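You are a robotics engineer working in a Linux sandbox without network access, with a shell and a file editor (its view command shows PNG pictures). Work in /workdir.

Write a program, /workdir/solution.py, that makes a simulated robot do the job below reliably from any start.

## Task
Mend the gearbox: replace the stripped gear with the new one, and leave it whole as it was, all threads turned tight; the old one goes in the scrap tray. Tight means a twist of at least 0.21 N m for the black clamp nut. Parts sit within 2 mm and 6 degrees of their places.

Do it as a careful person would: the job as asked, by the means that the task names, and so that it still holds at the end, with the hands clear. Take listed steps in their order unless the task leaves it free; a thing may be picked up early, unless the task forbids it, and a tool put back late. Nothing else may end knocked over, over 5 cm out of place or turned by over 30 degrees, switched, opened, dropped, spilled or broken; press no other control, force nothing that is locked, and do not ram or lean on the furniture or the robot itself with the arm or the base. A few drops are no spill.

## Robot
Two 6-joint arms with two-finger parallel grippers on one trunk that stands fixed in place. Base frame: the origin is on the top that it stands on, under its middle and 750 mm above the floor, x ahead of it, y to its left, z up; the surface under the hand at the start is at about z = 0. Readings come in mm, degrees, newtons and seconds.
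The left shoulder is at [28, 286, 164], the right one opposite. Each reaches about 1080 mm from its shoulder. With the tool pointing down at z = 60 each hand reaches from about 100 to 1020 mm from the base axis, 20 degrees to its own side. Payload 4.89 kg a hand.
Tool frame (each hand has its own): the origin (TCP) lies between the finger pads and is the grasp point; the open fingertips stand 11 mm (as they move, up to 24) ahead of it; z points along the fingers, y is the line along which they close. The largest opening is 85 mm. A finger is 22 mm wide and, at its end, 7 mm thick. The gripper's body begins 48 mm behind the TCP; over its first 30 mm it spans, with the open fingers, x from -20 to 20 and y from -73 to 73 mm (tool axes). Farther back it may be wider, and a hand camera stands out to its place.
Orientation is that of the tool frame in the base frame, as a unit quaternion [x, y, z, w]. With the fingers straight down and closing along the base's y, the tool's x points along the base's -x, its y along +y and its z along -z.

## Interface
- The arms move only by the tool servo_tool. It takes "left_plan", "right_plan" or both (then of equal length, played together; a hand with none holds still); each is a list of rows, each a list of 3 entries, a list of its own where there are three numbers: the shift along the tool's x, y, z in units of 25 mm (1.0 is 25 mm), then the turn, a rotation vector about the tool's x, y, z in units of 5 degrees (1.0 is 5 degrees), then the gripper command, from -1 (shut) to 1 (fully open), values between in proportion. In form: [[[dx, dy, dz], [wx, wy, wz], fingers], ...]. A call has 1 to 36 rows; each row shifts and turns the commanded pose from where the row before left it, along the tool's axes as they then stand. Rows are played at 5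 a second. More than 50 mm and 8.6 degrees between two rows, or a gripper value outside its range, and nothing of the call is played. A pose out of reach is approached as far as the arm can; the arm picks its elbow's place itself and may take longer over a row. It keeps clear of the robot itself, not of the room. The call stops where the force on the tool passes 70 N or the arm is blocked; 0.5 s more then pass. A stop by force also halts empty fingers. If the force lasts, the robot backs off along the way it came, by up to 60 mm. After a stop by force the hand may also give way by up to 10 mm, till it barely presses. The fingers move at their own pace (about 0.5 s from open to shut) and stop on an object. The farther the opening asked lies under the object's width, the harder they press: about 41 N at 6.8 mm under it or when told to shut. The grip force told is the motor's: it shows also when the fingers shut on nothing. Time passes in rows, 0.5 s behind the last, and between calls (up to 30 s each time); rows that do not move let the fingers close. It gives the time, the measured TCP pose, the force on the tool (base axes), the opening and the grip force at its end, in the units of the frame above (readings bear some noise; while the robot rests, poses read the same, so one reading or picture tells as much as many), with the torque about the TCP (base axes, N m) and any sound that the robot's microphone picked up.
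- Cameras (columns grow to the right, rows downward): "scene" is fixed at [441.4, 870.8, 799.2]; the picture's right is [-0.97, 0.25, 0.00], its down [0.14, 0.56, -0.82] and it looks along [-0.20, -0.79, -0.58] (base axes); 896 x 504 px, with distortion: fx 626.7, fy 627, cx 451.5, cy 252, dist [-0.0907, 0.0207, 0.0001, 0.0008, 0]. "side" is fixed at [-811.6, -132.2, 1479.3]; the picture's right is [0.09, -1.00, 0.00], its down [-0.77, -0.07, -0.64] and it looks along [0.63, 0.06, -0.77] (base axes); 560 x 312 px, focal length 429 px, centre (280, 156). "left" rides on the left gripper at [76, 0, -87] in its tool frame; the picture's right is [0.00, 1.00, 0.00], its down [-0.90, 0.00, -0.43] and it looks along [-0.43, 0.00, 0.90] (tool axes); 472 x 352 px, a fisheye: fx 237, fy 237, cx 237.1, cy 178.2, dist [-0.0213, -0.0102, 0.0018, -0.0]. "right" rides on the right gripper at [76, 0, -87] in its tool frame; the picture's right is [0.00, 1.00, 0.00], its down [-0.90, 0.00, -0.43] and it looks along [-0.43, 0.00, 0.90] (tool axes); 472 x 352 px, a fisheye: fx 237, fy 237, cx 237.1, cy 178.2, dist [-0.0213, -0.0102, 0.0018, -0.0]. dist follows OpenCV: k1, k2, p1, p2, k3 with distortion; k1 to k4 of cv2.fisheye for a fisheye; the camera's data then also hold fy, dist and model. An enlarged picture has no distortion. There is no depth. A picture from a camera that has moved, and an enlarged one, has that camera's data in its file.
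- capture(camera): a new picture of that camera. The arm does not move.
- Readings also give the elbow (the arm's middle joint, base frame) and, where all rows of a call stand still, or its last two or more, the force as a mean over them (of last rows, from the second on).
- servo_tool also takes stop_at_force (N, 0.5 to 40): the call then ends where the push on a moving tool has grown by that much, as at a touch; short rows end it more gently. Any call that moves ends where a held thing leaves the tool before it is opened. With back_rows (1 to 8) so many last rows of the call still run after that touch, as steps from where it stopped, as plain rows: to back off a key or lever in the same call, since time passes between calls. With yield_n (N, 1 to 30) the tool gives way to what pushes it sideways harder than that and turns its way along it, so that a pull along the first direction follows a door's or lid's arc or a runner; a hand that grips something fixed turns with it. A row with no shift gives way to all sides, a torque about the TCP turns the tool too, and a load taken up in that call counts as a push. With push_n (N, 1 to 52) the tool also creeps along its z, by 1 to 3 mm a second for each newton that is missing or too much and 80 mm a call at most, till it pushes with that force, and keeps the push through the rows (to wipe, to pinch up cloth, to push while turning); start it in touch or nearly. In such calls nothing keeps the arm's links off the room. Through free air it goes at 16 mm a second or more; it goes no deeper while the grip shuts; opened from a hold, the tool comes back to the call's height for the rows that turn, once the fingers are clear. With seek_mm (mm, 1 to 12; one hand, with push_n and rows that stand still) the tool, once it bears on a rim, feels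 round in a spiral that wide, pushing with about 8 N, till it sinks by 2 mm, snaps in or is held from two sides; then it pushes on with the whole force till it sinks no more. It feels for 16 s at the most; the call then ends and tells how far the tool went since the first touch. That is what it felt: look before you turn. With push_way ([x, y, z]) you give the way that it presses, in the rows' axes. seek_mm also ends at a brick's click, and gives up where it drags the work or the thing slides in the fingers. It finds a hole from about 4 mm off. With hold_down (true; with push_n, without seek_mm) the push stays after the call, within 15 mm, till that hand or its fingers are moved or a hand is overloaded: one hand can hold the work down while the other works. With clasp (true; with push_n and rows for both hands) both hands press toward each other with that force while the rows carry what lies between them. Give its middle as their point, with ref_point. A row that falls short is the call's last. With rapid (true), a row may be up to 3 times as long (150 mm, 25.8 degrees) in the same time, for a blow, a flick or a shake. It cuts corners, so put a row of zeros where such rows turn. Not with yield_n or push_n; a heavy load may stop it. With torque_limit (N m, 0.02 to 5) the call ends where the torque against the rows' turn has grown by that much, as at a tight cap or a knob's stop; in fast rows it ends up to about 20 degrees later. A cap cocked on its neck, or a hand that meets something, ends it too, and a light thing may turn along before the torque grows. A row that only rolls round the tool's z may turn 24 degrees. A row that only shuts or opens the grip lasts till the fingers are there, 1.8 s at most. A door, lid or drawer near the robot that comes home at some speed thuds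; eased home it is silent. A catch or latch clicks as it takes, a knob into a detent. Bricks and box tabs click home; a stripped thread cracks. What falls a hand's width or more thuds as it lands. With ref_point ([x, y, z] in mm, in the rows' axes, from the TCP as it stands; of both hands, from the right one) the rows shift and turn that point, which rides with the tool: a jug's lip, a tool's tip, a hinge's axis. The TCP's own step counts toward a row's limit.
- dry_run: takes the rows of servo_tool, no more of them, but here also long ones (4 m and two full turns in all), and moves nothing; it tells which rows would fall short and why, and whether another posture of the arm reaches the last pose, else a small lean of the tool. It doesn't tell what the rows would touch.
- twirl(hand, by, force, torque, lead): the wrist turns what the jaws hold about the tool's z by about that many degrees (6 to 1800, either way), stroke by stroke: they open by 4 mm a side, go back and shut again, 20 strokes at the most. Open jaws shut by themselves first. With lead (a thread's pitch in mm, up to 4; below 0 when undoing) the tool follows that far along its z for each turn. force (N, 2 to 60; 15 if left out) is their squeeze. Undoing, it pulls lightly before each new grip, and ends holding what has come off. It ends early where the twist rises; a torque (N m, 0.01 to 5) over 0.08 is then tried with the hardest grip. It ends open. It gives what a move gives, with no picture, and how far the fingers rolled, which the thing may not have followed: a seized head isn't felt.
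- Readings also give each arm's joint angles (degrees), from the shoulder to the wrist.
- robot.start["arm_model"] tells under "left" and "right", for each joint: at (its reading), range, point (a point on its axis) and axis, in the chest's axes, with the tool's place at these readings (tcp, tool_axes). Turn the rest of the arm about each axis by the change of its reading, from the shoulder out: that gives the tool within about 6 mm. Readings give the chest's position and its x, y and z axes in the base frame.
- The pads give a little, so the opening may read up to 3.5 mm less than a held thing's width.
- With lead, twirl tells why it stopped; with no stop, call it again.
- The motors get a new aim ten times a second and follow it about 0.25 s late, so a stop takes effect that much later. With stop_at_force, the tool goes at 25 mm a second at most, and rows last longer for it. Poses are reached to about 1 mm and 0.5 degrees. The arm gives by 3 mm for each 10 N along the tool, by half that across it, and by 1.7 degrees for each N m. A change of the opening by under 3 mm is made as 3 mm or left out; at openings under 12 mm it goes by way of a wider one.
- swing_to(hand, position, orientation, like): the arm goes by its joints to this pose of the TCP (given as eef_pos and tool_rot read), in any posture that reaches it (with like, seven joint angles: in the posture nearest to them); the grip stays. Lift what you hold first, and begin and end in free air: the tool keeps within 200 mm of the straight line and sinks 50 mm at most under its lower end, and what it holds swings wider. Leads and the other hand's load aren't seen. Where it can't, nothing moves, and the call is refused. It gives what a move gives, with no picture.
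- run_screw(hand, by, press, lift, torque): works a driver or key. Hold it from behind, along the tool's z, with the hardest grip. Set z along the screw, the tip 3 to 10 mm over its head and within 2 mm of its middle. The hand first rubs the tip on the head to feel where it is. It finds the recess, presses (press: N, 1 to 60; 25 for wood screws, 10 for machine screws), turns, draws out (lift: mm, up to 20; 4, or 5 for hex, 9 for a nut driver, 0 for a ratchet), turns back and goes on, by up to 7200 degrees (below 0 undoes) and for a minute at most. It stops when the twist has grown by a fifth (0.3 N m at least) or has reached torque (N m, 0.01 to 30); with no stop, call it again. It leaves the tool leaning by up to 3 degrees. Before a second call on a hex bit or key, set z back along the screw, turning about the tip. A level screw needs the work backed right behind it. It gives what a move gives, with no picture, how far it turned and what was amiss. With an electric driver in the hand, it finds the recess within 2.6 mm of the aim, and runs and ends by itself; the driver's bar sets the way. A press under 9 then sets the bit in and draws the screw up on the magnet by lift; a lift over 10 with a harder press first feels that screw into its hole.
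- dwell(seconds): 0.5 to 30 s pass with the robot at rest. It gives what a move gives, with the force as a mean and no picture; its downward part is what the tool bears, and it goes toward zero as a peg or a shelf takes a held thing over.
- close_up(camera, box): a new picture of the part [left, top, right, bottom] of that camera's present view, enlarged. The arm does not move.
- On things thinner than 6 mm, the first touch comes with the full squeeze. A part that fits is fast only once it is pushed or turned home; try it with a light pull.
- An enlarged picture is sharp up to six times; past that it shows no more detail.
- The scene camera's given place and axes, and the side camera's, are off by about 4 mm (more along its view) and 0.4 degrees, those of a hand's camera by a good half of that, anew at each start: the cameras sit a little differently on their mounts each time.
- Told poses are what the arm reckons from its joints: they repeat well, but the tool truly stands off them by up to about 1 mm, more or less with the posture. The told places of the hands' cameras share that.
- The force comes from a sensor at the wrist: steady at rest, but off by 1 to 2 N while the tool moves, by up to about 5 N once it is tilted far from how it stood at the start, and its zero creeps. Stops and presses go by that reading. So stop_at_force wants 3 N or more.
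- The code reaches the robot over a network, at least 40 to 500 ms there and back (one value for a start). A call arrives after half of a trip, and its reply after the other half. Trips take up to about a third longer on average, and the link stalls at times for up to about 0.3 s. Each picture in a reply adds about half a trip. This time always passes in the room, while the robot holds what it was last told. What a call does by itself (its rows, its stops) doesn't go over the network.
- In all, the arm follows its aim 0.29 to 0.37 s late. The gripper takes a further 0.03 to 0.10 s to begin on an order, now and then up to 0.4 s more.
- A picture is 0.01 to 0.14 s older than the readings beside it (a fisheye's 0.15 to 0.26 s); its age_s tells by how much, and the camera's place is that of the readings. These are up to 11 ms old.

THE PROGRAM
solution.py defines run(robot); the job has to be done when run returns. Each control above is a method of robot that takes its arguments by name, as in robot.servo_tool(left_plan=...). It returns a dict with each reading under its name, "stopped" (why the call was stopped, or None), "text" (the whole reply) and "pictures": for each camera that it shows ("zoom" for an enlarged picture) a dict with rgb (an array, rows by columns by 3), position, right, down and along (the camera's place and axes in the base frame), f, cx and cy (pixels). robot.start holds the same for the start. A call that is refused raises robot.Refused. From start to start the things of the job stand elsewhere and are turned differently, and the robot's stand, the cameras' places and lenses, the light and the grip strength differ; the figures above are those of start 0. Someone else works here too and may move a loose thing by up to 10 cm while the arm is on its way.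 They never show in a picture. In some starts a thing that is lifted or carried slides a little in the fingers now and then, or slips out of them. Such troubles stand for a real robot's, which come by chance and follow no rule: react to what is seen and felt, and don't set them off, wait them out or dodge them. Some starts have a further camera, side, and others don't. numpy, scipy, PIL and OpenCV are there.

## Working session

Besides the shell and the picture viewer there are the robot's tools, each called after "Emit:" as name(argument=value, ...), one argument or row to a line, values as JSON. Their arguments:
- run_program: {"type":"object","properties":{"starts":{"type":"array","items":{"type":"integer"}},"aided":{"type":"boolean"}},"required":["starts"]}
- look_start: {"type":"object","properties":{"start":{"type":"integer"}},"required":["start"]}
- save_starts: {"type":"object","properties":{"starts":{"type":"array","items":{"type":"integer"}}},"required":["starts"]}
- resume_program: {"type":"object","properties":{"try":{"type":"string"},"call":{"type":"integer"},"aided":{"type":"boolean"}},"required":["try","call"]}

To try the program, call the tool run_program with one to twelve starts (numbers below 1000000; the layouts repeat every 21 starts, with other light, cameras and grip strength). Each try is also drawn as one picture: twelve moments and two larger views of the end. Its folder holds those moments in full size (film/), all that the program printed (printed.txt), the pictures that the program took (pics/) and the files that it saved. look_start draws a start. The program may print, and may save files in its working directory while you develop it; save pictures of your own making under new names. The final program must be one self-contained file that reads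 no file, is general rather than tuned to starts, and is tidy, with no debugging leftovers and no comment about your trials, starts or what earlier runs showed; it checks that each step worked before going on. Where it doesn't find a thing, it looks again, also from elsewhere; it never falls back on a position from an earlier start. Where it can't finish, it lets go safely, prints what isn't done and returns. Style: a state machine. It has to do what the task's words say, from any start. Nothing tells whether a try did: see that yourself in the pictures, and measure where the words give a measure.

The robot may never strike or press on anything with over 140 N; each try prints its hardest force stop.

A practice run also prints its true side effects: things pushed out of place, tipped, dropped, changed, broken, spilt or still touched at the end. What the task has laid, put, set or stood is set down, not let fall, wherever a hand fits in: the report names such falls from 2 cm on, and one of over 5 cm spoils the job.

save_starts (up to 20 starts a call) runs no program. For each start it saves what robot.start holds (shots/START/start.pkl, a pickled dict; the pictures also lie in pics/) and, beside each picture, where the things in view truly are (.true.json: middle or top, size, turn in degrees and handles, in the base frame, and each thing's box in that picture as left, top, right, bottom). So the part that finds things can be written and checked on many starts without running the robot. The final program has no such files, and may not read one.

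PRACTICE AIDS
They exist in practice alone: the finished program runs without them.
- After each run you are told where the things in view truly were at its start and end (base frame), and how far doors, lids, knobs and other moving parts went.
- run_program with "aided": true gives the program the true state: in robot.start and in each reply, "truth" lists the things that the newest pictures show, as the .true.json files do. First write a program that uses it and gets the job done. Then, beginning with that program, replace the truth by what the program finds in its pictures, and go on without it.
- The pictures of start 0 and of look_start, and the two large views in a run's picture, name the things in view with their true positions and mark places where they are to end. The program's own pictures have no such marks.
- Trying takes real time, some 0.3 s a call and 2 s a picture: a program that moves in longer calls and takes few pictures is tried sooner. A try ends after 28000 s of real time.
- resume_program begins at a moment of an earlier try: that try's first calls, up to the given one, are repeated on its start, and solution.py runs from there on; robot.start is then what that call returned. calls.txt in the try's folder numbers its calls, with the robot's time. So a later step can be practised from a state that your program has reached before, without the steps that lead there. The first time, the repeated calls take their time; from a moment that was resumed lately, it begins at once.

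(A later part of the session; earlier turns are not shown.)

```bash
cd /workdir && cat src/d_things.py src/e_arm.py
```

```text
# ---------------------------------------------------------------------------------------------- things

@dataclass(eq=False)
class Thing:
    """Something on the table. Its box is centred `middle` along x; discs (radius, z) hide what lies behind."""
    name: str
    size: tuple
    outline: np.ndarray = None
    discs: tuple = ()
    period: float = 360.0
    middle: float = 0.0
    pose: np.ndarray = None

    def distance(self, points):
        """How far points lie outside the box; below zero inside."""
        local = carried(inverse(self.pose @ shift(self.middle, 0, self.size[2] / 2)), points)
        beyond = np.abs(local) - np.array(self.size) / 2
        return length(np.maximum(beyond, 0)) + np.minimum(beyond.max(-1), 0)

    def level_distance(self, points):
        return self.distance(np.asarray(points) * [1, 1, 0] + (self.pose[2, 3] + self.size[2] / 2) * UP)

    def balls(self):
        """Balls that fill the footprint, in the thing's own frame."""
        long, wide = (np.linspace(10 - span / 2, span / 2 - 10, int(span / 20) + 1) for span in self.size[:2])
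        return np.array([[self.middle + x, y, 10, 10] for x in long for y in wide])


@dataclass(eq=False)
class Grasp:
    """The tool's pose in a part's frame, and how wide the part is between the fingers."""
    tool: np.ndarray
    width: float
    lean: float


@dataclass(eq=False)
class Part(Thing):
    """A part of the gearbox. The fingers take it where it is `width` across, their tips `bite` over its foot.

    Its place is "case", "table", "scrap" or "hand" when all is well, and "lost" or "askew" when not.
    """
    rims: np.ndarray = None
    underside: np.ndarray = None
    seat: tuple = (0, 0, 0)
    width: float = 0.0
    bite: float = 0.0
    foot_width: float = 0.0
    most_lean: int = 15
    stand_off: float = 60.0
    grasp_yaws: tuple = tuple(range(0, 360, 30))
    seat_yaws: tuple = (0, 90, 180, 270)
    place: str = "case"
    relays: int = 0

    @property
    def toothed(self):
        return 0 < self.period < 360

    def centre(self, pose):
        return carried(pose, self.size[2] / 2 * UP)

    def screens(self, pose):
        return [(pose @ shift(z=z), radius) for radius, z in self.discs]

    def grasp(self, yaw, lean=0.0):
        """The more the fingers lean, the nearer to their lower corners they take the part."""
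        aside = lean / 5
        tips = (self.bite + (11 - abs(aside)) * np.sin(np.radians(abs(lean)))) * UP
        return Grasp(pointing_down(tips, yaw, lean) @ shift(aside, 0, -fingertip(self.width)), self.width, lean)

    def foot_grasp(self, yaw, lean):
        tips = (5 * np.sin(np.radians(abs(lean))) - 9) * UP
        tool = turn(x=180) @ pointing_down(tips, yaw, lean) @ shift(z=-fingertip(self.foot_width))
        return Grasp(tool, self.foot_width, lean)

    def grasps(self, most_lean):
        """The grasps that come from above, as the part lies now."""
        ways = list(itertools.product(self.grasp_yaws, range(-most_lean, most_lean + 1, 15)))
        grasps = [self.grasp(yaw, lean) for yaw, lean in ways]
        grasps += [self.foot_grasp(yaw, lean) for yaw, lean in ways if self.foot_width]
        return [grasp for grasp in grasps if tilt_of(self.pose @ grasp.tool) > 128]


def wheel_rims(count, top):
    return np.vstack([circle(count, 7), circle(12, top), from_beneath(circle(count, 1))])


def middle_gear(name, place):
    return Part(name, (60, 60, 20.2), np.vstack([teeth(28, 8, 180 / 28), teeth(12, 20.2), circle(4.1, 20.2)]),
                discs=((29, 0), (29, 8), (13, 20.2)), period=90, rims=wheel_rims(28, 20.2),
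                underside=from_beneath(np.vstack([teeth(28, 0, 180 / 28), circle(4.1, 0)])), seat=(-16, 0, 54.3),
                width=26.6, bite=10.8, foot_width=59.3, grasp_yaws=tuple(range(15, 360, 30)), place=place)


def output_gear():
    return Part("output gear", (76, 76, 33), np.vstack([teeth(36, 8, 5), circle(11.8, 32.5), circle(4.05, 33)]),
                discs=((37, 0), (37, 8), (12, 20), (11, 32.5)), period=10, rims=wheel_rims(36, 33),
                underside=from_beneath(np.vstack([teeth(36, 0, 5), circle(4.1, 0)])), seat=(32, 0, 65),
                width=24, bite=13, foot_width=75.3)


def clear_cover():
    boss = np.vstack([circle(18.8, 15.55), circle(12.2, 16)])
    outline = np.vstack([rectangle(156, 92, 3.7, -32, spacing=4), boss, circle(3.45, 4, -48)])
    return Part("cover", (156, 92, 16), outline, discs=((18.5, 4), (18.5, 15.55)), middle=-32,
                rims=np.vstack([boss, from_beside(circle(19, 4))]), underside=from_beneath(outline), seat=(32, 0, 76),
                width=38, bite=6, seat_yaws=(0,))


def clamp_nut():
    top, bottom, foot = circle(14.75, 25), circle(14.85, 14.8), circle(7.3, 0)
    outline = np.vstack([top, from_beside(bottom), circle(3.25, 26)])
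    underside = np.vstack([from_beside(np.vstack([top, foot])), from_beneath(np.vstack([bottom, foot, circle(4, 0)]))])
    return Part("clamp nut", (30, 30, 26), outline, discs=((7, 0), (7, 7), (14.5, 14.8), (14.5, 25)), period=0,
                rims=np.vstack([outline, underside]), underside=underside, seat=(-16, 0, 80),
                width=30, bite=15, foot_width=15, most_lean=0, stand_off=0, seat_yaws=tuple(range(0, 360, 30)))


class Bench:
    """The things of the job and where they are."""
    TRAY_FLOOR, CASE_FLOOR = 4.0, 54.0

    def __init__(self):
        shafts = np.vstack([circle(3.0, 67.2, -56), circle(2.0, 86.7, -16), circle(3.05, 90.1, 32), circle(9, 65, 32)])
        self.case = Thing("gearbox", (170, 104, 76), np.vstack([shafts, rectangle(147.8, 84.5, 76, corner=6)]))
        self.shafts = Thing("shafts", (56, 8, 92), shafts, middle=8)
        self.scrap = Thing("scrap tray", (150, 130, 51), rectangle(149, 129, 24))
        self.spares = Thing("spares tray", (150, 130, 41), rectangle(149, 129, 14))
        self.pinion = Part("pinion", (27, 27, 10), teeth(12, 10), ((13, 10),), period=30, seat=(-56, 0, 54.2))
        self.old = middle_gear("stripped gear", "case")
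        self.new = middle_gear("new gear", "lost")
        self.output, self.cover, self.nut = output_gear(), clear_cover(), clamp_nut()
        self.parts = [self.pinion, self.old, self.new, self.output, self.cover, self.nut]
        self.case.pose = np.eye(4)
        for part in self.inside():
            part.pose = shift(*part.seat)

    def inside(self):
        return [part for part in self.parts if part.place == "case"]

    def standing(self):
        """The things whose places are known and that no hand holds."""
        parts = [part for part in self.parts if part.place not in ("hand", "lost")]
        return [self.case, self.shafts, self.scrap, self.spares, *parts]

    def move_case(self, pose):
        for part in self.inside():
            part.pose = pose @ inverse(self.case.pose) @ part.pose
        self.case.pose = self.shafts.pose = pose

    def case_outline(self, with_gears=True):
        parts = [placed(inverse(self.case.pose) @ part.pose, part.outline) for part in self.inside()
                 if with_gears or not part.toothed]
        return np.vstack([self.case.outline, *parts])

    def case_sketch(self):
        """The gearbox as it looks from too far to make out teeth."""
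        rounds = [circle(radius, part.seat[2] + z, part.seat[0]) for part in self.inside()
                  for radius, z in part.discs if z > 7]
        return np.vstack([rectangle(155, 91, 77, spacing=4), *rounds])

    def screens(self):
        return [screen for part in self.inside() for screen in part.screens(part.pose)]

    def clutter(self, part):
        """Points on all that the fingers may meet around a part."""
        floor = self.nut.seat[2] if self.cover.place == "case" else self.CASE_FLOOR
        sheets = [grid(part.pose[:3, 3] * [1, 1, 0], 70, 5), carried(self.case.pose, grid(floor * UP, (75, 45), 5))]
        return np.vstack([sheet.reshape(-1, 3) for sheet in sheets]
                         + [carried(thing.pose, thing.outline[:, 0]) for thing in self.standing() if thing is not part])

    def is_seated(self, part):
        off = inverse(self.case.pose @ shift(*part.seat)) @ part.pose
        return length(off[:3, 3]) < 1.6 and tilt_of(off) < 4 and (part is not self.cover or abs(yaw_of(off)) < 2.5)

    def sort_in(self, part):
        """Works out the place of a part that was found again, and levels its pose where it stands flat."""
        x, y, z = part.pose[:3, 3]
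        if self.is_seated(part):
            part.place, z = "case", part.seat[2]
        elif tilt_of(part.pose) * part.size[0] < 150 and z < self.TRAY_FLOOR + 2:
            in_scrap = part is self.old and self.scrap.level_distance([x, y, z]) < -10
            part.place, z = "scrap" if in_scrap else "table", self.TRAY_FLOOR * (z > self.TRAY_FLOOR / 2)
        else:
            part.place = "askew"
            return
        part.pose = upright([x, y, z], yaw_of(part.pose))

    def seats(self, part):
        """The poses in which a part sits in the case, a gear in mesh with the one that drives it."""
        phase = 0.0
        if part in (self.new, self.output):
            driver, count = (self.pinion, 28) if part is self.new else (self.new, 36)
            phase = -wrap(yaw_of(driver.pose) - yaw_of(self.case.pose), 30) * 12 / count
        return [self.case.pose @ upright(part.seat, phase + yaw) for yaw in part.seat_yaws]


def table_in(view):
    """Marks the bare table in a picture from high above: the largest smooth area of one tint near the stand."""
    def slope(image):
        return np.hypot(cv2.Sobel(image, -1, 1, 0), cv2.Sobel(image, -1, 0, 1)) / 8

    def largest(mask):
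        labels = ndimage.label(ndimage.binary_opening(mask, iterations=3))[0]
        near = view.sample(np.pad(labels[1:-1, 1:-1], 1).astype(np.float32), grid([150, 0, 0], (170, 700), 10))
        return labels == 1 + np.bincount(near.astype(int).ravel(), minlength=2)[1:].argmax()

    tone = cv2.GaussianBlur(view.tone, (0, 0), 0.9)
    light = tone.mean(2)
    tint = cv2.GaussianBlur(tone - light[..., None], (0, 0), 1.0)
    grain = np.maximum(140 / np.exp(light), 1)
    table = largest((np.hypot(slope(light), 3 * length(slope(tint)) / grain) < 0.028) & (view.rgb.max(2) > 25))
    table &= (length(tint - np.median(tint[table], 0)) < 0.13) & (light > np.median(light[table]) - 0.75)
    holes = ndimage.label(~largest(table))[0]
    return (holes == 0) | (np.bincount(holes.ravel())[holes] < 100)


class Room:
    """Where the table is bare and where the air above it is free. What has not been seen free counts as taken."""
    CELL, TALLEST, BEHIND_STAND, SHOULDER_ROOM, WALLS = 10.0, 280.0, -80.0, -120.0, (-190.0, 650.0)

    def __init__(self):
        self.floor = grid([170, 0, 0], (580, 1000), self.CELL)
        self.cells = self.floor[:, :, None] + np.arange(0, self.TALLEST + 100, self.CELL)[:, None] * UP
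        self.seen_free = self.cells[..., 2] > self.TALLEST
        self.steepest = np.full(self.floor.shape[:2], np.inf)
        self.open_above = np.zeros(self.floor.shape[:2], bool)
        self.update([])

    def add(self, view):
        table = np.pad(table_in(view)[1:-1, 1:-1], 1).astype(np.float32)
        free = view.sample(table, self.cells.reshape(len(self.cells), -1, 3)).reshape(self.seen_free.shape) > 0.5
        self.seen_free |= free
        slant = np.where(view.sees(self.floor), length((self.floor - view.eye)[..., :2]) / view.eye[2], np.inf)
        self.open_above = np.where(slant < self.steepest, free[..., 0], self.open_above)
        self.steepest = np.minimum(slant, self.steepest)

    def update(self, known):
        """Works out the distances to all that is neither free nor one of the known things."""
        harmless = np.any([self.open_above] + [thing.level_distance(self.floor) < 30 for thing in known], 0)
        taken = ~self.seen_free & ~harmless[..., None]
        edt = ndimage.distance_transform_edt
        self.distances = self.CELL * np.where(taken, 0.5 - edt(taken), edt(~taken) - 0.5)
        self.bare = self.CELL * (edt(self.seen_free[..., 0] & ~taken.any(2)) - 0.5)
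        self.back, self.open_behind = self._back_limits()

    def _back_limits(self):
        """How far back the arms can go, and how far they may safely.

        A stand at the table's edge has the open room behind it. Where the table goes on, unseen things may stand on
        it, and a wall may close it off.
        """
        x, widths = self.floor[:, 0, 0], (self.bare > 0).sum(1)
        edge = x[(x < 0) & (widths <= 0.36 * widths[np.abs(x) < 45].max())].max(initial=x[0]) + self.CELL
        return (edge, self.SHOULDER_ROOM) if edge < self.BEHIND_STAND else (self.WALLS[0], self.WALLS[0])

    def _look_up(self, table, points):
        index = np.moveaxis((points - self.floor[0, 0]) / self.CELL, -1, 0)[:table.ndim]
        return ndimage.map_coordinates(table, index, order=1, mode="nearest")

    def gaps(self, balls):
        return np.minimum(self._look_up(self.distances, balls[..., :3]), self.WALLS[1] - balls[..., 0]) - balls[..., 3]

    def bare_radius(self, points):
        return self._look_up(self.bare, points)


# ---------------------------------------------------------------------------------------------- the arm's shape
# Bodies are sets of balls: arrays whose last axis holds x, y, z and the radius.

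UPPER_ARM, FOREARM, WRIST, ROLL_LIMIT = 425.0, 392.0, 242.0, 170.0


def pointing_down(point, yaw=0.0, lean=0.0):
    """A tool pose whose camera looks along yaw; a lean tips the fingers toward the camera's side."""
    return upright(point, yaw) @ turn(y=180 + lean)


def shoulder_of(side):
    return np.array([60.0, 420.0 * side, 164.0])


def rod(start, end, radius, count):
    centres = np.linspace(start, end, count, axis=-2)
    return np.concatenate([centres, np.full_like(centres[..., :1], radius)], -1)


def riding(tools, balls):
    """Balls that are fixed in the tool frame, at each of several tool poses."""
    centres = np.einsum("nij,kj->nki", tools[:, :3, :3], balls[:, :3]) + tools[:, None, :3, 3]
    return np.dstack([centres, np.broadcast_to(balls[:, 3], centres.shape[:2])])


def gap(a, b):
    squares = ((a[..., :, None, :3] - b[..., None, :, :3]) ** 2).sum(-1)
    return (np.sqrt(squares) - a[..., :, None, 3] - b[..., None, :, 3]).min((-2, -1))


MAST = np.vstack([rod([0, 0, 0], [0, 0, 30], 45, 2), rod([-70, 0, 90], [25, 0, 90], 30, 5),
                  rod([0, 0, 100], [-148, 0, 700], 22, 30)])
GRIPPER = np.vstack([rod([0, 0, -140], [0, 0, -90], 43, 3), rod([55, 0, -99], [80, 0, -99], 19, 2),
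                     rod([0, -50, -62], [0, 50, -62], 21, 5)])


class Posture:
    """Where an arm's links are at each of several tool poses."""

    def __init__(self, side, tools):
        shoulder, axis = shoulder_of(side), tools[:, :3, 2]
        wrist = tools[:, :3, 3] - WRIST * axis
        away = wrist - shoulder
        radius = length(away[:, :2])
        self.swing = np.degrees(np.arctan2(away[:, 1], away[:, 0]) + side * np.arcsin(134 / np.maximum(radius, 134)))
        out = heading(self.swing)
        inward = side * np.cross(out, UP)
        link = unit((axis * out).sum(1)[:, None] * UP - axis[:, 2:] * out)
        bend = wrist - 100 * link
        ahead, above = ((bend - shoulder) * out).sum(1), (bend - shoulder)[:, 2]
        span = np.hypot(ahead, above)
        cosine = (UPPER_ARM ** 2 + span ** 2 - FOREARM ** 2) / (2 * UPPER_ARM * span)
        slope = (np.arctan2(ahead, above) - np.arccos(np.clip(cosine, -1, 1)))[:, None]
        elbow = shoulder + UPPER_ARM * (np.sin(slope) * out + np.cos(slope) * UP)
        self.roll = np.degrees(np.arctan2((link * tools[:, :3, 1]).sum(1), -(link * tools[:, :3, 0]).sum(1)))
        self.slack = np.min([UPPER_ARM + FOREARM - 8 - span, radius - 165, 5 * (ROLL_LIMIT - np.abs(self.roll)),
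                             300 * (0.92 - np.abs((axis * inward).sum(1)))], 0)
        base = np.broadcast_to(shoulder, out.shape)
        self.root = np.hstack([rod(base - 110 * UP, base, 72, 3),
                               rod(base + 138 * inward, elbow + 148 * inward, 81, 12)])
        self.middle = np.hstack([rod(elbow + 7 * inward, elbow + 70 * inward, 70, 2),
                                 rod(elbow + 7 * inward, bend - 127 * inward, 55, 10),
                                 rod(bend - 140 * inward, bend - 20 * inward, 50, 4)])
        self.end = np.hstack([rod(bend - 25 * link, bend + 100 * link, 46, 4),
                              rod(wrist - 20 * axis, wrist + 100 * axis, 44, 4), riding(tools, GRIPPER)])
        self.whole = np.hstack([self.root, self.middle, self.end])
```

```bash
cd /workdir && cat src/f_hand.py src/g_plan.py
```

```text
# ---------------------------------------------------------------------------------------------- hands

WIDE_OPEN, SHUT = 85.0, 0.0


class Trouble(Exception):
    """A step did not go as planned."""


class Missing(Trouble):
    """A thing is not where it was thought to be."""

    def __init__(self, thing):
        super().__init__(f"the {thing.name} is not where it was expected")
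        self.thing = thing


def between(start, goal, pace=45.0, roll=0.0, count=None):
    """Poses a row apart from start to goal. Of the ways round the tool's axis it takes the one nearest to roll."""
    tilt = turn_of(tipping(start[:3, 2], goal[:3, 2]))
    twist = roll + wrap(yaw_of(inverse(turn(*tilt) @ start) @ goal) - roll)
    way = goal[:3, 3] - start[:3, 3]
    count = count or int(max(length(way) / pace, np.hypot(length(tilt), twist) / 8.3)) + 1
    facing_only = shift(*-start[:3, 3]) @ start
    return [shift(*start[:3, 3] + share * way) @ turn(*share * tilt) @ facing_only @ turn(z=share * twist)
            for share in np.arange(1, count + 1) / count]


def subdivided(start, track, pace):
    return [pose for before, after in zip([start, *track], track) for pose in between(before, after, pace)]


def raised(pose, by):
    return shift(z=by) @ pose


def finger_balls(opening):
    return np.vstack([rod([0, side * (opening / 2 + 12), -40], [0, side * opening / 2, fingertip(opening) - 11], 11, 4)
                      for side in (1, -1)])


def finger_room(tool, width, points):
    """How far points stay from fingers that come down on something this wide."""
    x, y, z = carried(inverse(tool), points).T
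    behind = fingertip(width) - z
    return np.max([np.abs(x) - 11, np.abs(y) - width / 2 - 14 - 0.3 * behind, -behind], 0).min()


class Hand:
    """One arm with its gripper and camera. `aim` is the commanded pose of the tool and `tool` the measured one."""

    def __init__(self, robot, name):
        self.robot, self.name, self.side = robot, name, 1 if name == "left" else -1
        self.read(robot.start)
        self.aim, self.spread = self.tool, min(self.opening, WIDE_OPEN)
        self.load = self.hold = None
        self.mount_error, self.calibrated = np.eye(4), False
        self.lens = self.view_of(robot.start["pictures"][name])

    def read(self, reply):
        self.tool = shift(*reply[f"{self.name}_eef_pos"])
        self.tool[:3, :3] = Rotation.from_quat(reply[f"{self.name}_tool_rot"]).as_matrix()
        self.opening = reply[f"{self.name}_opening"]
        self.force = np.array(reply[f"{self.name}_wrist_force"])
        self.twist = reply[f"{self.name}_wrist_torque"][2]

    def posture(self, tool=None):
        return Posture(self.side, (self.aim if tool is None else tool)[None])

    def roll_between(self, start, end):
        return (self.posture(end).roll - self.posture(start).roll)[0]

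    def through(self, *corners):
        """A track from the aim that rests for a row at each corner, and does not roll the wrist past its end."""
        track = [self.aim]
        for corner in corners:
            if not np.allclose(corner, track[-1], atol=0.01):
                track += between(track[-1], corner, roll=self.roll_between(track[-1], corner)) + [corner]
        return track[1:-1] or [corners[-1]]

    def rows(self, track):
        steps = [inverse(before) @ after for before, after in zip([self.aim, *track], track)]
        fingers = min(self.spread / WIDE_OPEN * 2 - 1, 1.0)
        return {f"{self.name}_plan": [[np.round(step[:3, 3] / 25, 6).tolist(), np.round(turn_of(step) / 5, 6).tolist(),
                                       fingers] for step in steps]}

    def can_follow(self, track):
        sparse = track[::-(len(track) // 36 + 1)][::-1]
        return "fall short" not in self.robot.dry_run(**self.rows(sparse))["text"]

    def follow(self, track, **options):
        """Plays a track of poses, one to a row. Tells whether the call was stopped on the way."""
        for first in range(0, len(track), 36):
            start, rows = self.aim, track[first:first + 36]
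            reply = self.robot.servo_tool(**self.rows(rows), **options)
            self.read(reply)
            stopped = reply["stopped"]
            self.aim = self.tool if stopped or "push_n" in options else rows[-1]
            if stopped and "row's line" in stopped:
                self.aim = min(subdivided(start, rows, 0.2), key=lambda pose: length(pose[:3, 3] - self.tool[:3, 3]))
            if self.load and self.spread == SHUT and self.opening < 3:
                self.lose_load(start)
            if stopped:
                return True
        return False

    def retrace(self, track):
        """Goes a few rows back along a track on which it was stopped."""
        nearest = np.argmin([length((pose - self.aim)[:3, 3]) + length(turn_of(inverse(pose) @ self.aim))
                             for pose in track])
        self.follow(track[max(nearest - 3, 0):max(nearest, 1)][::-1])

    def lose_load(self, start):
        """Notes that the held part has fallen, a little way back from where the hand has stopped."""
        part, back = self.load, (start - self.tool)[:3, 3]
        point = (self.tool @ self.hold)[:3, 3] + unit(back) * min(length(back) / 2, 50)
        part.pose, part.place, self.load = shift(*point[:2]), "lost", None
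        raise Trouble(f"the {part.name} slipped out of the fingers")

    def grip(self, part, width):
        """Shuts the fingers on a part; opens them again if what they close on is not as wide as it should be."""
        self.set_fingers(SHUT)
        if abs(self.opening - width) > 3:
            self.set_fingers(max(self.opening, width) + 12)
            return False
        self.load, self.hold = part, inverse(self.tool) @ part.pose
        self.hold[1, 3] = 0
        return True

    def let_go(self):
        self.set_fingers(self.opening + 12)
        self.load = None

    def go(self, track):
        if self.follow(track + track[-1:]):
            raise Trouble(f"the {self.name} arm was stopped on its way")

    def move(self, goal, pace=45.0):
        self.go(between(self.aim, goal, pace))

    def feel(self, goal, force, pace=2.0):
        """Moves until something resists; tells whether it did."""
        return self.follow(between(self.aim, goal, pace) + [goal], stop_at_force=force)

    def press(self, track, force, **options):
        self.follow(track, push_n=force, push_way=np.round(-self.aim[2, :3], 4).tolist(), **options)

    def roll(self, angle, advance=0.0, **options):
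        count = int(abs(angle) / 23.5) + 1
        shares = np.arange(1, count + 1) / count
        return self.follow([self.aim @ upright(share * advance * UP, share * angle) for share in shares], **options)

    def draw_up(self, height):
        """Rises gently to a height; where something catches, eases off and wiggles. Tells whether it got there."""
        for wiggle in (2, -4, 4, -2):
            if self.aim[2, 3] > height - 1 or not self.feel(raised(self.aim, height - self.aim[2, 3]), 5, 5):
                return True
            for _ in range(5):
                if self.force[2] < -4.5:
                    self.move(raised(self.aim, -2))
            self.roll(wiggle)
        return False

    def set_fingers(self, spread):
        self.spread = spread
        self.follow([self.aim])

    def settle(self, goal, within=(0.25, 0.25, 1.0)):
        """Brings the tool in free air closer to a nearby goal than the arm's least step, by small detours."""
        for _ in range(5):
            off, turned = self.tool[:3, 3] - self.aim[:3, 3], turn_of(inverse(self.aim) @ self.tool)
            self.aim = shift(*off - off.clip(-0.3, 0.3)) @ self.aim @ turn(*turned - turned.clip(-0.2, 0.2))
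            miss = self.tool[:3, 3] - goal[:3, 3]
            wide = np.abs(miss) > within
            if not wide.any() and length(turn_of(inverse(goal) @ self.tool)) < 0.5:
                return
            self.go([shift(*-2 * np.sign(miss) * wide) @ goal, goal])

    def tips(self):
        """The fingers and their load, as balls in the tool frame."""
        if not self.load:
            return finger_balls(self.spread)
        return np.vstack([finger_balls(self.opening), riding(self.hold[None], self.load.balls())[0]])

    def body(self, tools=None):
        """The whole arm as balls, at its aim or at each of several tool poses."""
        tools = self.aim[None] if tools is None else tools
        return np.hstack([Posture(self.side, tools).whole, riding(tools, self.tips())])

    def view_of(self, picture):
        view = View(picture, self.mount_error, self.tool, self.opening)
        view.screens = self.load.screens(self.tool @ self.hold) if self.load else []
        return view

    def look(self):
        return self.view_of(self.robot.capture(camera=self.name)["pictures"][self.name])

    def look_at(self, point, half):
        """An enlarged picture of what lies within `half` of a point."""
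        local = carried(inverse(self.lens.told) @ self.lens.tool @ inverse(self.tool), point)
        size = np.array(self.lens.rgb.shape[1::-1])
        reach = int(np.clip(self.lens.data["f"] * np.arctan(half / length(local)), 30, size[1] / 2))
        centre = np.clip(self.lens.pixels(local), reach, size - reach).astype(int)
        box = np.concatenate([centre - reach, centre + reach]).tolist()
        return self.view_of(self.robot.close_up(camera=self.name, box=box)["pictures"]["zoom"])


# ---------------------------------------------------------------------------------------------- planning

HOVER_HEIGHT, HANDOVER_GAP, ARM_GAP = 152.0, 70.0, 22.0


def hovering(tool):
    return raised(tool, max(HOVER_HEIGHT - tool[2, 3], 0.0))


def stood_off(tool, by):
    """A hovering pose drawn back so that the camera looks past a held part."""
    return shift(*-by * unit(tool[:3, 0] * [1, 1, 0])) @ hovering(tool)


class Planner:
    """Chooses poses and ways that keep the arms clear of each other, of the mast and of what is on the table.

    A pose has two margins: `firm` to the robot and the known things, which has to be positive, and `loose` to the
    space that was not seen free, which is only preferred.
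    """

    def __init__(self, hands, room):
        self.hands, self.room, self.things = hands, room, list
        self.failed, self.bumps = [], []

    def other(self, hand):
        return next(other for other in self.hands if other is not hand)

    def rests(self, hand):
        """Poses high up in which an idle arm can wait."""
        poses = []
        for swing, reach in itertools.product(hand.side * np.array([15.0, 0.0, 35.0, -20.0]), (400, 320)):
            point = shoulder_of(hand.side) + reach * heading(swing) + 134 * heading(swing - 90 * hand.side)
            poses.append(pointing_down([*point[:2], 650], swing))
        return np.array(poses)[self.margins(hand, np.array(poses), hand.tips())[0] > 0]

    def margins(self, hand, tools, tips, travelling=True):
        """For each pose the firm margin (but for the other arm), each ball's loose margin, and the balls."""
        posture, tips = Posture(hand.side, tools), riding(tools, tips)
        balls = np.hstack([posture.whole, tips])
        checked = balls if travelling else posture.whole
        firm = [posture.slack, gap(np.hstack([posture.end, tips]), posture.root) - ARM_GAP,
                gap(balls[:, posture.root.shape[1]:], MAST) - 6, gap(posture.root, MAST) + 15,
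                (balls[..., 0] - balls[..., 3]).min(1) - self.room.back,
                (posture.end[..., 2] - posture.end[..., 3]).min(1) - 8]
        firm += [3 * ((thing.distance(checked[:, 3:, :3]) - checked[:, 3:, 3]).min(1) - 4) for thing in self.things()]
        firm += [length(tools[:, :3, 3] - point) - 60 for who, point in self.bumps if who is hand]
        behind = (posture.root[:, :5, 0] - posture.root[:, :5, 3]).min(1) - self.room.open_behind
        return np.min(firm, 0), np.column_stack([self.room.gaps(checked[:, posture.root.shape[1]:]), behind]), balls

    def costs(self, hand, options, tips, travelling=False):
        """Rates options, each a row of poses that the hand has to take. What can't be done costs without end."""
        options = np.asarray(options)
        shape = options.shape[:2]
        firm, loose, balls = self.margins(hand, options.reshape(-1, 4, 4), tips, travelling)
        firm, loose = firm.reshape(shape).min(1), loose.min(1).reshape(shape)
        balls, other = balls.reshape(*shape, -1, 4)[firm > 0], self.other(hand)
        if len(balls):
            apart_by = [gap(balls, arm).min(1) - ARM_GAP for arm in other.body(self.rests(other))]
            firm[firm > 0] = np.minimum(firm[firm > 0], np.max(apart_by, 0))
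        cost = np.maximum(30 - firm, 0) + (0.5 * np.maximum(20 - loose, 0) + 2 * np.maximum(5 - loose, 0)).sum(1)
        return np.where(firm > 0, cost + 100 * self.failures(hand, options).sum(1), np.inf)

    def failures(self, hand, tools):
        """How often the hand has come to grief at each of these poses."""
        return sum(((np.abs(tools - pose) < [0.25, 0.25, 0.1, 15]).all((-2, -1))
                    for who, pose in self.failed if who is hand), np.zeros(tools.shape[:-2]))

    def effort(self, hand, start, goals):
        """Roughly the seconds that it takes to get to each of the goals."""
        goals = np.asarray(goals)
        rolls = Posture(hand.side, goals).roll - hand.posture(start).roll
        return np.maximum(np.abs(rolls) / 40, length(goals[:, :3, 3] - start[:3, 3]) / 220)

    def make_way(self, hand, poses):
        """Sends the other arm to rest where it is in the way of these poses."""
        other = self.other(hand)
        ends, way = hand.body(np.array([hand.aim, *poses])), hand.body(np.array(next(self.ways(hand, poses[0]))))
        rests = np.array([other.aim] * int(other.aim[2, 3] > 410) + list(self.rests(other)))
        room = [min(gap(ends, arm).min(), 70) + 0.2 * min(gap(way, arm).min(), 70) for arm in other.body(rests)]
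        rest = rests[np.argmax(room - np.arange(len(rests)) - 20 * self.failures(other, rests))]
        if not np.allclose(rest, other.aim, atol=1):
            self.travel(other, rest)

    def ways(self, hand, goal):
        """Tracks from the hand's aim to a goal, the lowest and shortest first."""
        shoulder = shoulder_of(hand.side)

        def lifted(pose, height):
            away = (carried(pose, -WRIST * UP) - shoulder) * [1, 1, 0]
            pull = max(length(away) - 90 - np.sqrt(790 ** 2 - (height + 80) ** 2), 0)
            return shift(*(height - pose[2, 3]) * UP - pull * unit(away)) @ pose

        def round_shoulder(start, end, bulge):
            swings = np.linspace(hand.posture(start).swing[0], hand.posture(end).swing[0], 5)
            frames = [upright(shoulder, swing) for swing in swings]
            first, last = (inverse(frames[k]) @ pose @ shift(z=-WRIST) for k, pose in ((0, start), (-1, end)))
            wrists = between(first, last, roll=hand.roll_between(start, end), count=4)
            return [frame @ shift(x=bulge) @ wrist @ shift(z=WRIST) for frame, wrist in zip(frames[1:-1], wrists)]

        yield hand.through(goal)
        ends = (hand.aim, goal)
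        heights = sorted({round(pose[2, 3]) for pose in ends} | {200, 260, 330, 420})
        for height in [height for height in heights if min(pose[2, 3] for pose in ends) - 1 < height < 500]:
            start, end = (pose if height < pose[2, 3] + 5 else lifted(pose, height) for pose in ends)
            middle = between(start, end, roll=hand.roll_between(start, end), count=2)[0]
            yield hand.through(start, end, goal)
            yield hand.through(start, shift(x=70) @ middle, end, goal)
            for bulge in (0, 70):
                yield hand.through(start, *round_shoulder(start, end, bulge), end, goal)

    def shortfall(self, hand, track):
        """How much room a track lacks. It need not have more than there is at its ends."""
        firm, loose, balls = self.margins(hand, np.array([hand.aim, *subdivided(hand.aim, track, 16)]), hand.tips())
        firm = np.minimum(firm, gap(balls, self.other(hand).body()) - ARM_GAP)
        lack = np.maximum(2 * (min(0, firm[0] - 1, firm[-1] - 1) - firm),
                          (np.minimum(12, loose[[0, -1]].min(0) - 3) - loose).max(1))
        return np.linalg.norm(np.maximum(lack, 0), 4)

    def eased(self, hand, track):
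        """Bends a track here and there for as long as that gives it more room; gives its shortfall and the track."""
        least, chance = self.shortfall(hand, track), np.random.default_rng(len(self.failed))
        along = np.arange(1, len(track) + 1) / len(track)
        for _ in range(120):
            bump = np.sqrt(along * (1 - along)) * np.exp(-((along - chance.random()) / chance.uniform(0.1, 0.5)) ** 2)
            push = chance.normal(0, [30, 30, 30, 15]) * chance.uniform(0.3, 2)
            bent = [shift(*share * push[:3]) @ pose @ turn(z=share * push[3]) for share, pose in zip(bump, track)]
            shortfall = self.shortfall(hand, bent)
            if shortfall < least:
                least, track = shortfall, bent
            if not least:
                break
        return least, subdivided(hand.aim, track, 49)

    def free_way(self, hand, goal):
        """A track to the goal that the arm can follow. A little less room will do once other plans have failed."""
        tight = []
        for track in self.ways(hand, goal):
            shortfall = self.shortfall(hand, track)
            if shortfall:
                tight.append((shortfall, track))
            elif hand.can_follow(track):
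                return track
        best, allowed = None, min(8 + 3 * len(self.failed), 35)
        for _, track in sorted(tight, key=lambda entry: entry[0])[:4]:
            shortfall, track = self.eased(hand, track)
            if shortfall < allowed and hand.can_follow(track):
                best, allowed = track, shortfall
            if not allowed:
                break
        return best

    def travel(self, hand, goal):
        """Takes a hand to a pose in free air."""
        start, track = hand.aim, self.free_way(hand, goal)
        if track and not hand.follow(track + track[-1:]):
            return
        if track:
            self.bumps.append((hand, hand.aim[:3, 3]))
            hand.retrace([start, *track])
        self.failed += [(hand, goal), (self.other(hand), self.other(hand).aim)]
        raise Trouble(f"the {hand.name} arm found no free way")

    def meeting(self, giver, grasps):
        """A pose in the air for the giver's load, and the grasp by which the other hand can take it there."""
        taker = self.other(giver)
        places = itertools.product((200, 280, 360), (-80, 0, 80), (220, 380), range(0, 360, 30), range(0, 360, 90))
        options = [(upright(point, yaw) @ turn(y=90) @ turn(z=roll), grasp)
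                   for *point, yaw, roll in places for grasp in grasps]
        giving = np.array([pose @ inverse(giver.hold) for pose, _ in options])
        taking = np.array([pose @ grasp.tool for pose, grasp in options])
        firm = gap(Posture(giver.side, giving).whole, Posture(taker.side, taking).whole) - 50
        costs = 0.05 * giving[:, 2, 3]
        for (hand, tools), back in itertools.product(((giver, giving), (taker, taking)), (0, HANDOVER_GAP)):
            tools = tools @ shift(z=-back)
            margin, loose, _ = self.margins(hand, tools, hand.tips())
            firm = np.minimum(firm, margin)
            costs += np.maximum(30 - loose.min(1), 0) + 100 * self.failures(hand, tools)
        if firm.max() <= 0:
            raise Trouble("the hands have no room to meet")
        return options[np.where(firm > 0, costs + np.maximum(80 - firm, 0), np.inf).argmin()]

    def roll_range(self, hand, tool):
        """The widest span of wrist angles through which the hand can roll at a pose."""
        rolls = np.linspace(3 - ROLL_LIMIT, ROLL_LIMIT - 3, 45)
        tools = np.array([tool @ turn(z=roll) for roll in rolls - hand.posture(tool).roll])
        firm, loose, balls = self.margins(hand, tools, finger_balls(40), travelling=False)
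        free = np.minimum(firm, gap(balls, self.other(hand).body()) - ARM_GAP) > 0
        for needed in (8, -10, -np.inf):
            spans = ndimage.label(free & (loose.min(1) > needed))[0]
            span = rolls[spans == 1 + np.bincount(spans, minlength=2)[1:].argmax()]
            if len(span) > 14 or (len(span) > 4 and needed == -np.inf):
                return span[0], span[-1]
        raise Trouble(f"the {hand.name} hand has no room to turn")
```

```bash
cd /workdir && cat src/h_eyes.py
```

```text
# ---------------------------------------------------------------------------------------------- finding things

ON_SHAFT, LEVEL = (0.5, 0.5, 0, 0, 0, 2), (2, 2, 0, 0, 0, 2)
IN_FINGERS, ANYHOW = (1, 1, 0.5, 0.5, 0.5, 2), (4, 4, 4, 15, 15, 3)
SURE = 0.33


def sweep(span, outline, step):
    """Turns that cover a span finely enough for a search with this step."""
    count = int(np.radians(span) * length(outline[:, 0, :2]).max() / (1.6 * step)) + 1
    count = 7 * (count // 7 + 1) if count > 3 else count
    return (np.arange(count) - (count - 1) / 2) * span / count


def locate(view, outline, guess, half, span, leeway=LEVEL):
    """Finds an outline within `half` of a guess and within a span of turns; gives how well it agrees, and its pose."""
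    step = max(0.45, 1.1 / view.scale(guess[:3, 3]), half / 150)
    pose = search([view], outline, guess, half, step, sweep(span, outline, step))[0][1]
    pose = fit([view], outline, pose, leeway)
    return agreement(view, outline, pose), pose


def best_of(results):
    return max(results, key=lambda result: result[0])


def locate_in_depth(view, outline, guess, half, span):
    """Like locate, for a camera whose place along its view is not well known."""
    step = length(view.eye - carried(guess, outline[:, 0].mean(0))) / 70
    heights = np.linspace(-12, 12, int(24 / step) + 2)
    return best_of(locate(view, outline, raised(guess, z), half, span, (2, 2, step, 0, 0, 2)) for z in heights)


def refine(views, part, guess):
    """Fits a part to several views from a rough pose; gives the weight of the evidence, the agreement and the pose."""
    outline = np.vstack([part.outline, part.underside])
    for view in views:
        view.screens = []
    pose = guess if part.toothed else fit(views, part.rims, guess, ANYHOW, (3, 2, 2))
    if part.period:
        squarest = max(views, key=lambda view: view.sees(pose[:3, 3]) * abs(unit(view.eye - pose[:3, 3]) @ pose[:3, 2]))
        pose = locate(squarest, outline, pose, 4, part.period, ANYHOW)[1]
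    for reaches in ((2, 1.5, 1.5), (1, 1, 0.7, 0.5)):
        pose = fit(views, outline, pose, ANYHOW, reaches)
        for view in views:
            view.screens = part.screens(pose)
    shares = np.array([agreement(view, outline, pose) for view in views])
    return shares @ np.sqrt([len(visible(view, outline, pose)) for view in views]), shares.mean(), pose


def red_area(view, points):
    """Marks the red points of a grid; a dull red, as of a reflection, does not count."""
    r, g, b = np.moveaxis(view.sample(view.tone, points), -1, 0)
    red = (r - g > 0.45) & (g - b < 0.3 * (r - g)) & view.sees(points)
    return red & (r - g > 0.6 * np.median((r - g)[red])) if red.any() else red


def red_tray(views, centre, half):
    """The pose of the largest red area, if a gear fits into it."""
    points = grid([*centre[:2], 10], half, 3)
    red = ndimage.binary_fill_holes(np.any([red_area(view, points) for view in views], 0))
    depth = 3 * ndimage.distance_transform_edt(red)
    if depth.max() < 45:
        return None
    areas = ndimage.label(depth > 30)[0]
    (x, y), (long, wide), angle = cv2.minAreaRect(points[areas == areas.flat[depth.argmax()], :2].astype(np.float32))
    return upright([x, y, 0], angle + 90 * (wide > long))


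class Eyes:
    """Keeps the bench up to date from the hand cameras' pictures."""

    def __init__(self, bench, room, planner):
        self.bench, self.room, self.planner = bench, room, planner
        self.overviews = []

    def overlook(self, hand):
        self.overviews.append(hand.look())
        self.room.add(self.overviews[-1])

    def guesses(self, thing):
        """The likeliest poses of the gearbox or of the spares tray in the overviews."""
        middle, half = shift(x=300), (300, 820)
        if thing is self.bench.case:
            found = search(self.overviews, self.bench.case_sketch(), middle, half, 3, np.arange(0, 360, 4), 3)
            return [pose for _, pose in found]

        def is_light(pose):
            points = grid(pose[:3, 3], 30, 10)
            return any(view.sample(view.tone, points).mean() > np.median(view.tone[table_in(view)])
                       for view in self.overviews if view.sees(points).all())

        outline = np.vstack([thing.outline, circle(29, 10)])
        found = search(self.overviews, outline, middle, half, 3, np.arange(0, 180, 3), 8)
        return sorted((pose for _, pose in found), key=lambda pose: not is_light(pose))

    def vantages(self, point, slant=0.0):
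        """Takes a hand to look down on a point from high above, each time from another side."""
        views = list(itertools.product(range(0, 360, 30), (15, 0, -15)))
        tools = np.array([pointing_down(point, yaw, lean) @ shift(14, 0, -300) for yaw, lean in views])
        leans, taken = np.array([0.6 * abs(15 - lean - slant) for _, lean in views]), []
        for _ in range(3):
            options = []
            for hand in self.planner.hands:
                costs = self.planner.costs(hand, tools[:, None], hand.tips(), travelling=True) + leans
                costs += self.planner.effort(hand, hand.aim, tools) + 100 * bool(hand.load)
                costs += 4 * slant * (not hand.calibrated)
                costs += sum(60 * np.maximum(tools[:, :3, 0] @ side, 0) for side in taken)
                options.append((-costs.min(), hand, tools[costs.argmin()]))
            merit, hand, tool = best_of(options)
            if merit == -np.inf:
                return
            taken.append(tool[:3, 0])
            self.planner.make_way(hand, [tool])
            self.planner.travel(hand, tool)
            yield hand

    def find(self, thing, guess, tries=3):
        """Looks from high above for a thing that stands upright around a guessed pose. Tells whether it is there."""
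        point = guess[:3, 3] + thing.size[2] / 2 * UP
        for hand in itertools.islice(self.vantages(point), tries):
            if thing is self.bench.scrap:
                pose = red_tray([hand.look()], point, 240)
                if pose is not None:
                    thing.pose = pose
                    return True
                continue
            view = hand.look_at(point, 170)
            if thing is self.bench.case:
                found = search([view], self.bench.case_sketch(), guess, 130, 2, np.arange(0, 360, 3))[0][1]
                outline = self.bench.case_outline(with_gears=False)
            else:
                outline, step = thing.outline, 2.0 if thing is self.bench.cover else 0.8
                found = search([view], outline, guess, 135, step, sweep(thing.period, outline, step))[0][1]
            view = hand.look_at(carried(found, outline[:, 0].mean(0)), thing.size[0] / 2 + 15)
            share, pose = locate_in_depth(view, outline, found, 8, thing.period if thing.period < 360 else 8)
            pose = raised(pose, guess[2, 3] - pose[2, 3])
            if share > SURE and not self.is_another(thing, pose):
                self.note(thing, pose)
                return True
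        return False

    def is_another(self, thing, pose):
        """Tells whether what was taken for a thing at this pose is one of the known parts."""
        return any(length(part.centre(part.pose) - thing.centre(pose)) < 11 for part in self.bench.standing()
                   if isinstance(thing, Part) and isinstance(part, Part) and part is not thing)

    def sightings(self, part, centre, half, step):
        """Looks into a box from three sides. Gives the agreement and the pose of what may be the part, best first."""
        reach = min(1.2 * half[0] + part.size[0] / 2, 200)
        views = [hand.look_at(centre, reach) for hand in self.vantages(centre, slant=25)]
        if not views:
            return []
        found = [refine(views, part, guess) for guess in hunt(views, part.rims, part.toothed, centre, half, step)]
        found.sort(key=lambda entry: -entry[0])
        if part.toothed:
            found += [refine(views, part, pose @ shift(z=8) @ turn(x=180)) for _, _, pose in found[:4]]
        distinct = []
        for _, share, pose in sorted(found, key=lambda entry: -entry[0]):
            if not self.is_another(part, pose) and all(apart(pose, other) > 25 for _, other in distinct):
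                distinct.append((share, pose))
        return distinct

    def seek(self, part, point):
        """Looks for a part that may lie anyhow around a point. Tells whether it is there."""
        for _, guess in self.sightings(part, np.array([*point[:2], 52]), (150, 150, 54), 3.0)[:2]:
            for share, pose in self.sightings(part, part.centre(guess), (24, 24, 24), 1.5)[:1]:
                if share > 0.8 * SURE:
                    part.pose = pose
                    return True
        return False

    def note(self, thing, pose):
        if thing is self.bench.case:
            self.bench.move_case(pose)
        else:
            thing.pose = pose

    def calibrate(self, hand, thing):
        """Works out how the camera sits on its hand, from a thing seen at several angles of the wrist."""
        is_case = thing is self.bench.case
        outline = self.bench.case_outline(with_gears=False) if is_case else thing.outline
        home, views, poses = hand.aim, [], []
        low, high = self.planner.roll_range(hand, home)
        present = hand.posture().roll[0]
        middle = np.clip(present, low + 110, high - 110) if high - low > 220 else (low + high) / 2
        for roll in np.clip(middle + np.array([-110, 0, 110]) * (1 if present < middle else -1), low, high):
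            hand.roll(roll - hand.posture().roll[0])
            hand.follow([hand.aim])
            views.append(hand.look_at(carried(thing.pose, outline[:, 0].mean(0)), thing.size[0] / 2 + 12))
            share, pose = locate_in_depth(views[-1], outline, thing.pose, 14, thing.period if thing.period < 360 else 5)
            poses.append(pose)
            if share < 0.8 * SURE:
                raise Missing(thing)
        hand.roll(present - hand.posture().roll[0])
        hand.follow([home])
        terms = np.vstack([np.hstack([np.eye(3)[:, :2], -view.pose[:3, :3]]) for view in views])
        seen = np.concatenate([pose[:3, 3] - thing.pose[2, 3] * UP for pose in poses])
        solution, misfit = np.linalg.lstsq(terms, seen, rcond=None)[:2]
        if misfit.sum() > 6:
            raise Missing(thing)
        for view in views:
            view.pose = view.pose @ shift(*solution[2:])
        self.note(thing, upright([*solution[:2], thing.pose[2, 3]], yaw_of(poses[1])))
        for view in views:
            view.screens = self.bench.screens()
        if is_case:
            self.read_gears(views[1])
            outline = self.bench.case_outline()
        pose, error = fit(views, outline, thing.pose, LEVEL, mount_leeway=(1.5, 1.5, 1.5, 0.25, 0.25, 0.25))
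        self.note(thing, pose)
        hand.mount_error, hand.calibrated = hand.mount_error @ shift(*solution[2:]) @ error, True

    def read_gears(self, view):
        """Notes how the gears in the case are turned. One of them at least has to show on its shaft."""
        shares = []
        for part in self.bench.inside():
            if part.toothed:
                still, turned = (locate(view, part.outline, part.pose, 1.5, span, ON_SHAFT) for span in (0, part.period))
                share, pose = turned if turned[0] > still[0] + 0.05 else still
                shares.append(share)
                if share > 0.6 * SURE:
                    part.pose = upright(part.pose[:3, 3], yaw_of(pose))
        if max(shares) < SURE:
            raise Missing(self.bench.case)

    def sight_case(self, hand):
        """Measures the gearbox and the gears in it from close by."""
        bench, case = self.bench, self.bench.case
        view = hand.look_at(carried(case.pose, [-8, 0, 76]), 88)
        share, pose = locate(view, bench.case_outline(with_gears=False), case.pose, 14, 16)
        if share < 0.6 * SURE:
            raise Missing(case)
        bench.move_case(pose)
        view.screens += bench.screens()
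        self.read_gears(view)
        bench.move_case(fit([view], bench.case_outline(), case.pose, LEVEL))

    def sight(self, hand, part):
        """Measures a part that stands under the hand."""
        bench, inside = self.bench, part.place == "case"
        if not hand.calibrated:
            self.calibrate(hand, bench.case if inside else part)
        if inside:
            self.sight_case(hand)
        view = hand.look_at(carried(part.pose, [part.middle / 2, 0, part.size[2] / 2]), min(part.size[0] / 2 + 18, 85))
        view.screens = bench.screens()
        floors = (0, bench.TRAY_FLOOR) if part.toothed and not inside else (part.pose[2, 3],)
        share, pose = best_of(locate(view, part.outline, raised(part.pose, floor - part.pose[2, 3]), 3 if inside else 15,
                                     part.period if part.period < 360 else 8) for floor in floors)
        if share > SURE:
            part.pose = pose
        if share <= SURE or (inside and not bench.is_seated(part)):
            raise Missing(part)

    def sight_load(self, hand):
        """Measures how a part sits in the fingers. Tells whether it could be made out."""
        part, expected = hand.load, hand.tool @ hand.hold
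        view = hand.look_at(part.centre(expected), min(part.size[0] / 2 + 14, 80))
        view.screens = []
        outline = part.outline if hand.hold[2, 2] < -0.9 else np.vstack([part.outline, part.underside])
        share, pose = locate(view, outline, expected, 4, min(part.period, 10), IN_FINGERS)
        slid_share, slid_pose = best_of(locate(view, outline, expected @ shift(z=-down), 8, min(part.period, 20), ANYHOW)
                                        for down in (0, 3, 6))
        if slid_share > share + 0.1:
            share, pose = slid_share, slid_pose
        if share > SURE:
            hand.hold = inverse(hand.tool) @ pose
        return share > SURE

    def sight_scrap_tray(self, hand, target):
        """Makes sure that the tray's floor reaches all round the place for the stripped gear."""
        view, points = hand.look(), grid(target[:3, 3], 110, 2)
        red, seen = red_area(view, points), view.sees(points)
        stray = ndimage.binary_opening(~ndimage.binary_fill_holes(red | ~seen), iterations=2)
        near = length(points - target[:3, 3]) < 42
        if stray[near].any() or not red[near].any():
            raise Missing(self.bench.scrap)
```

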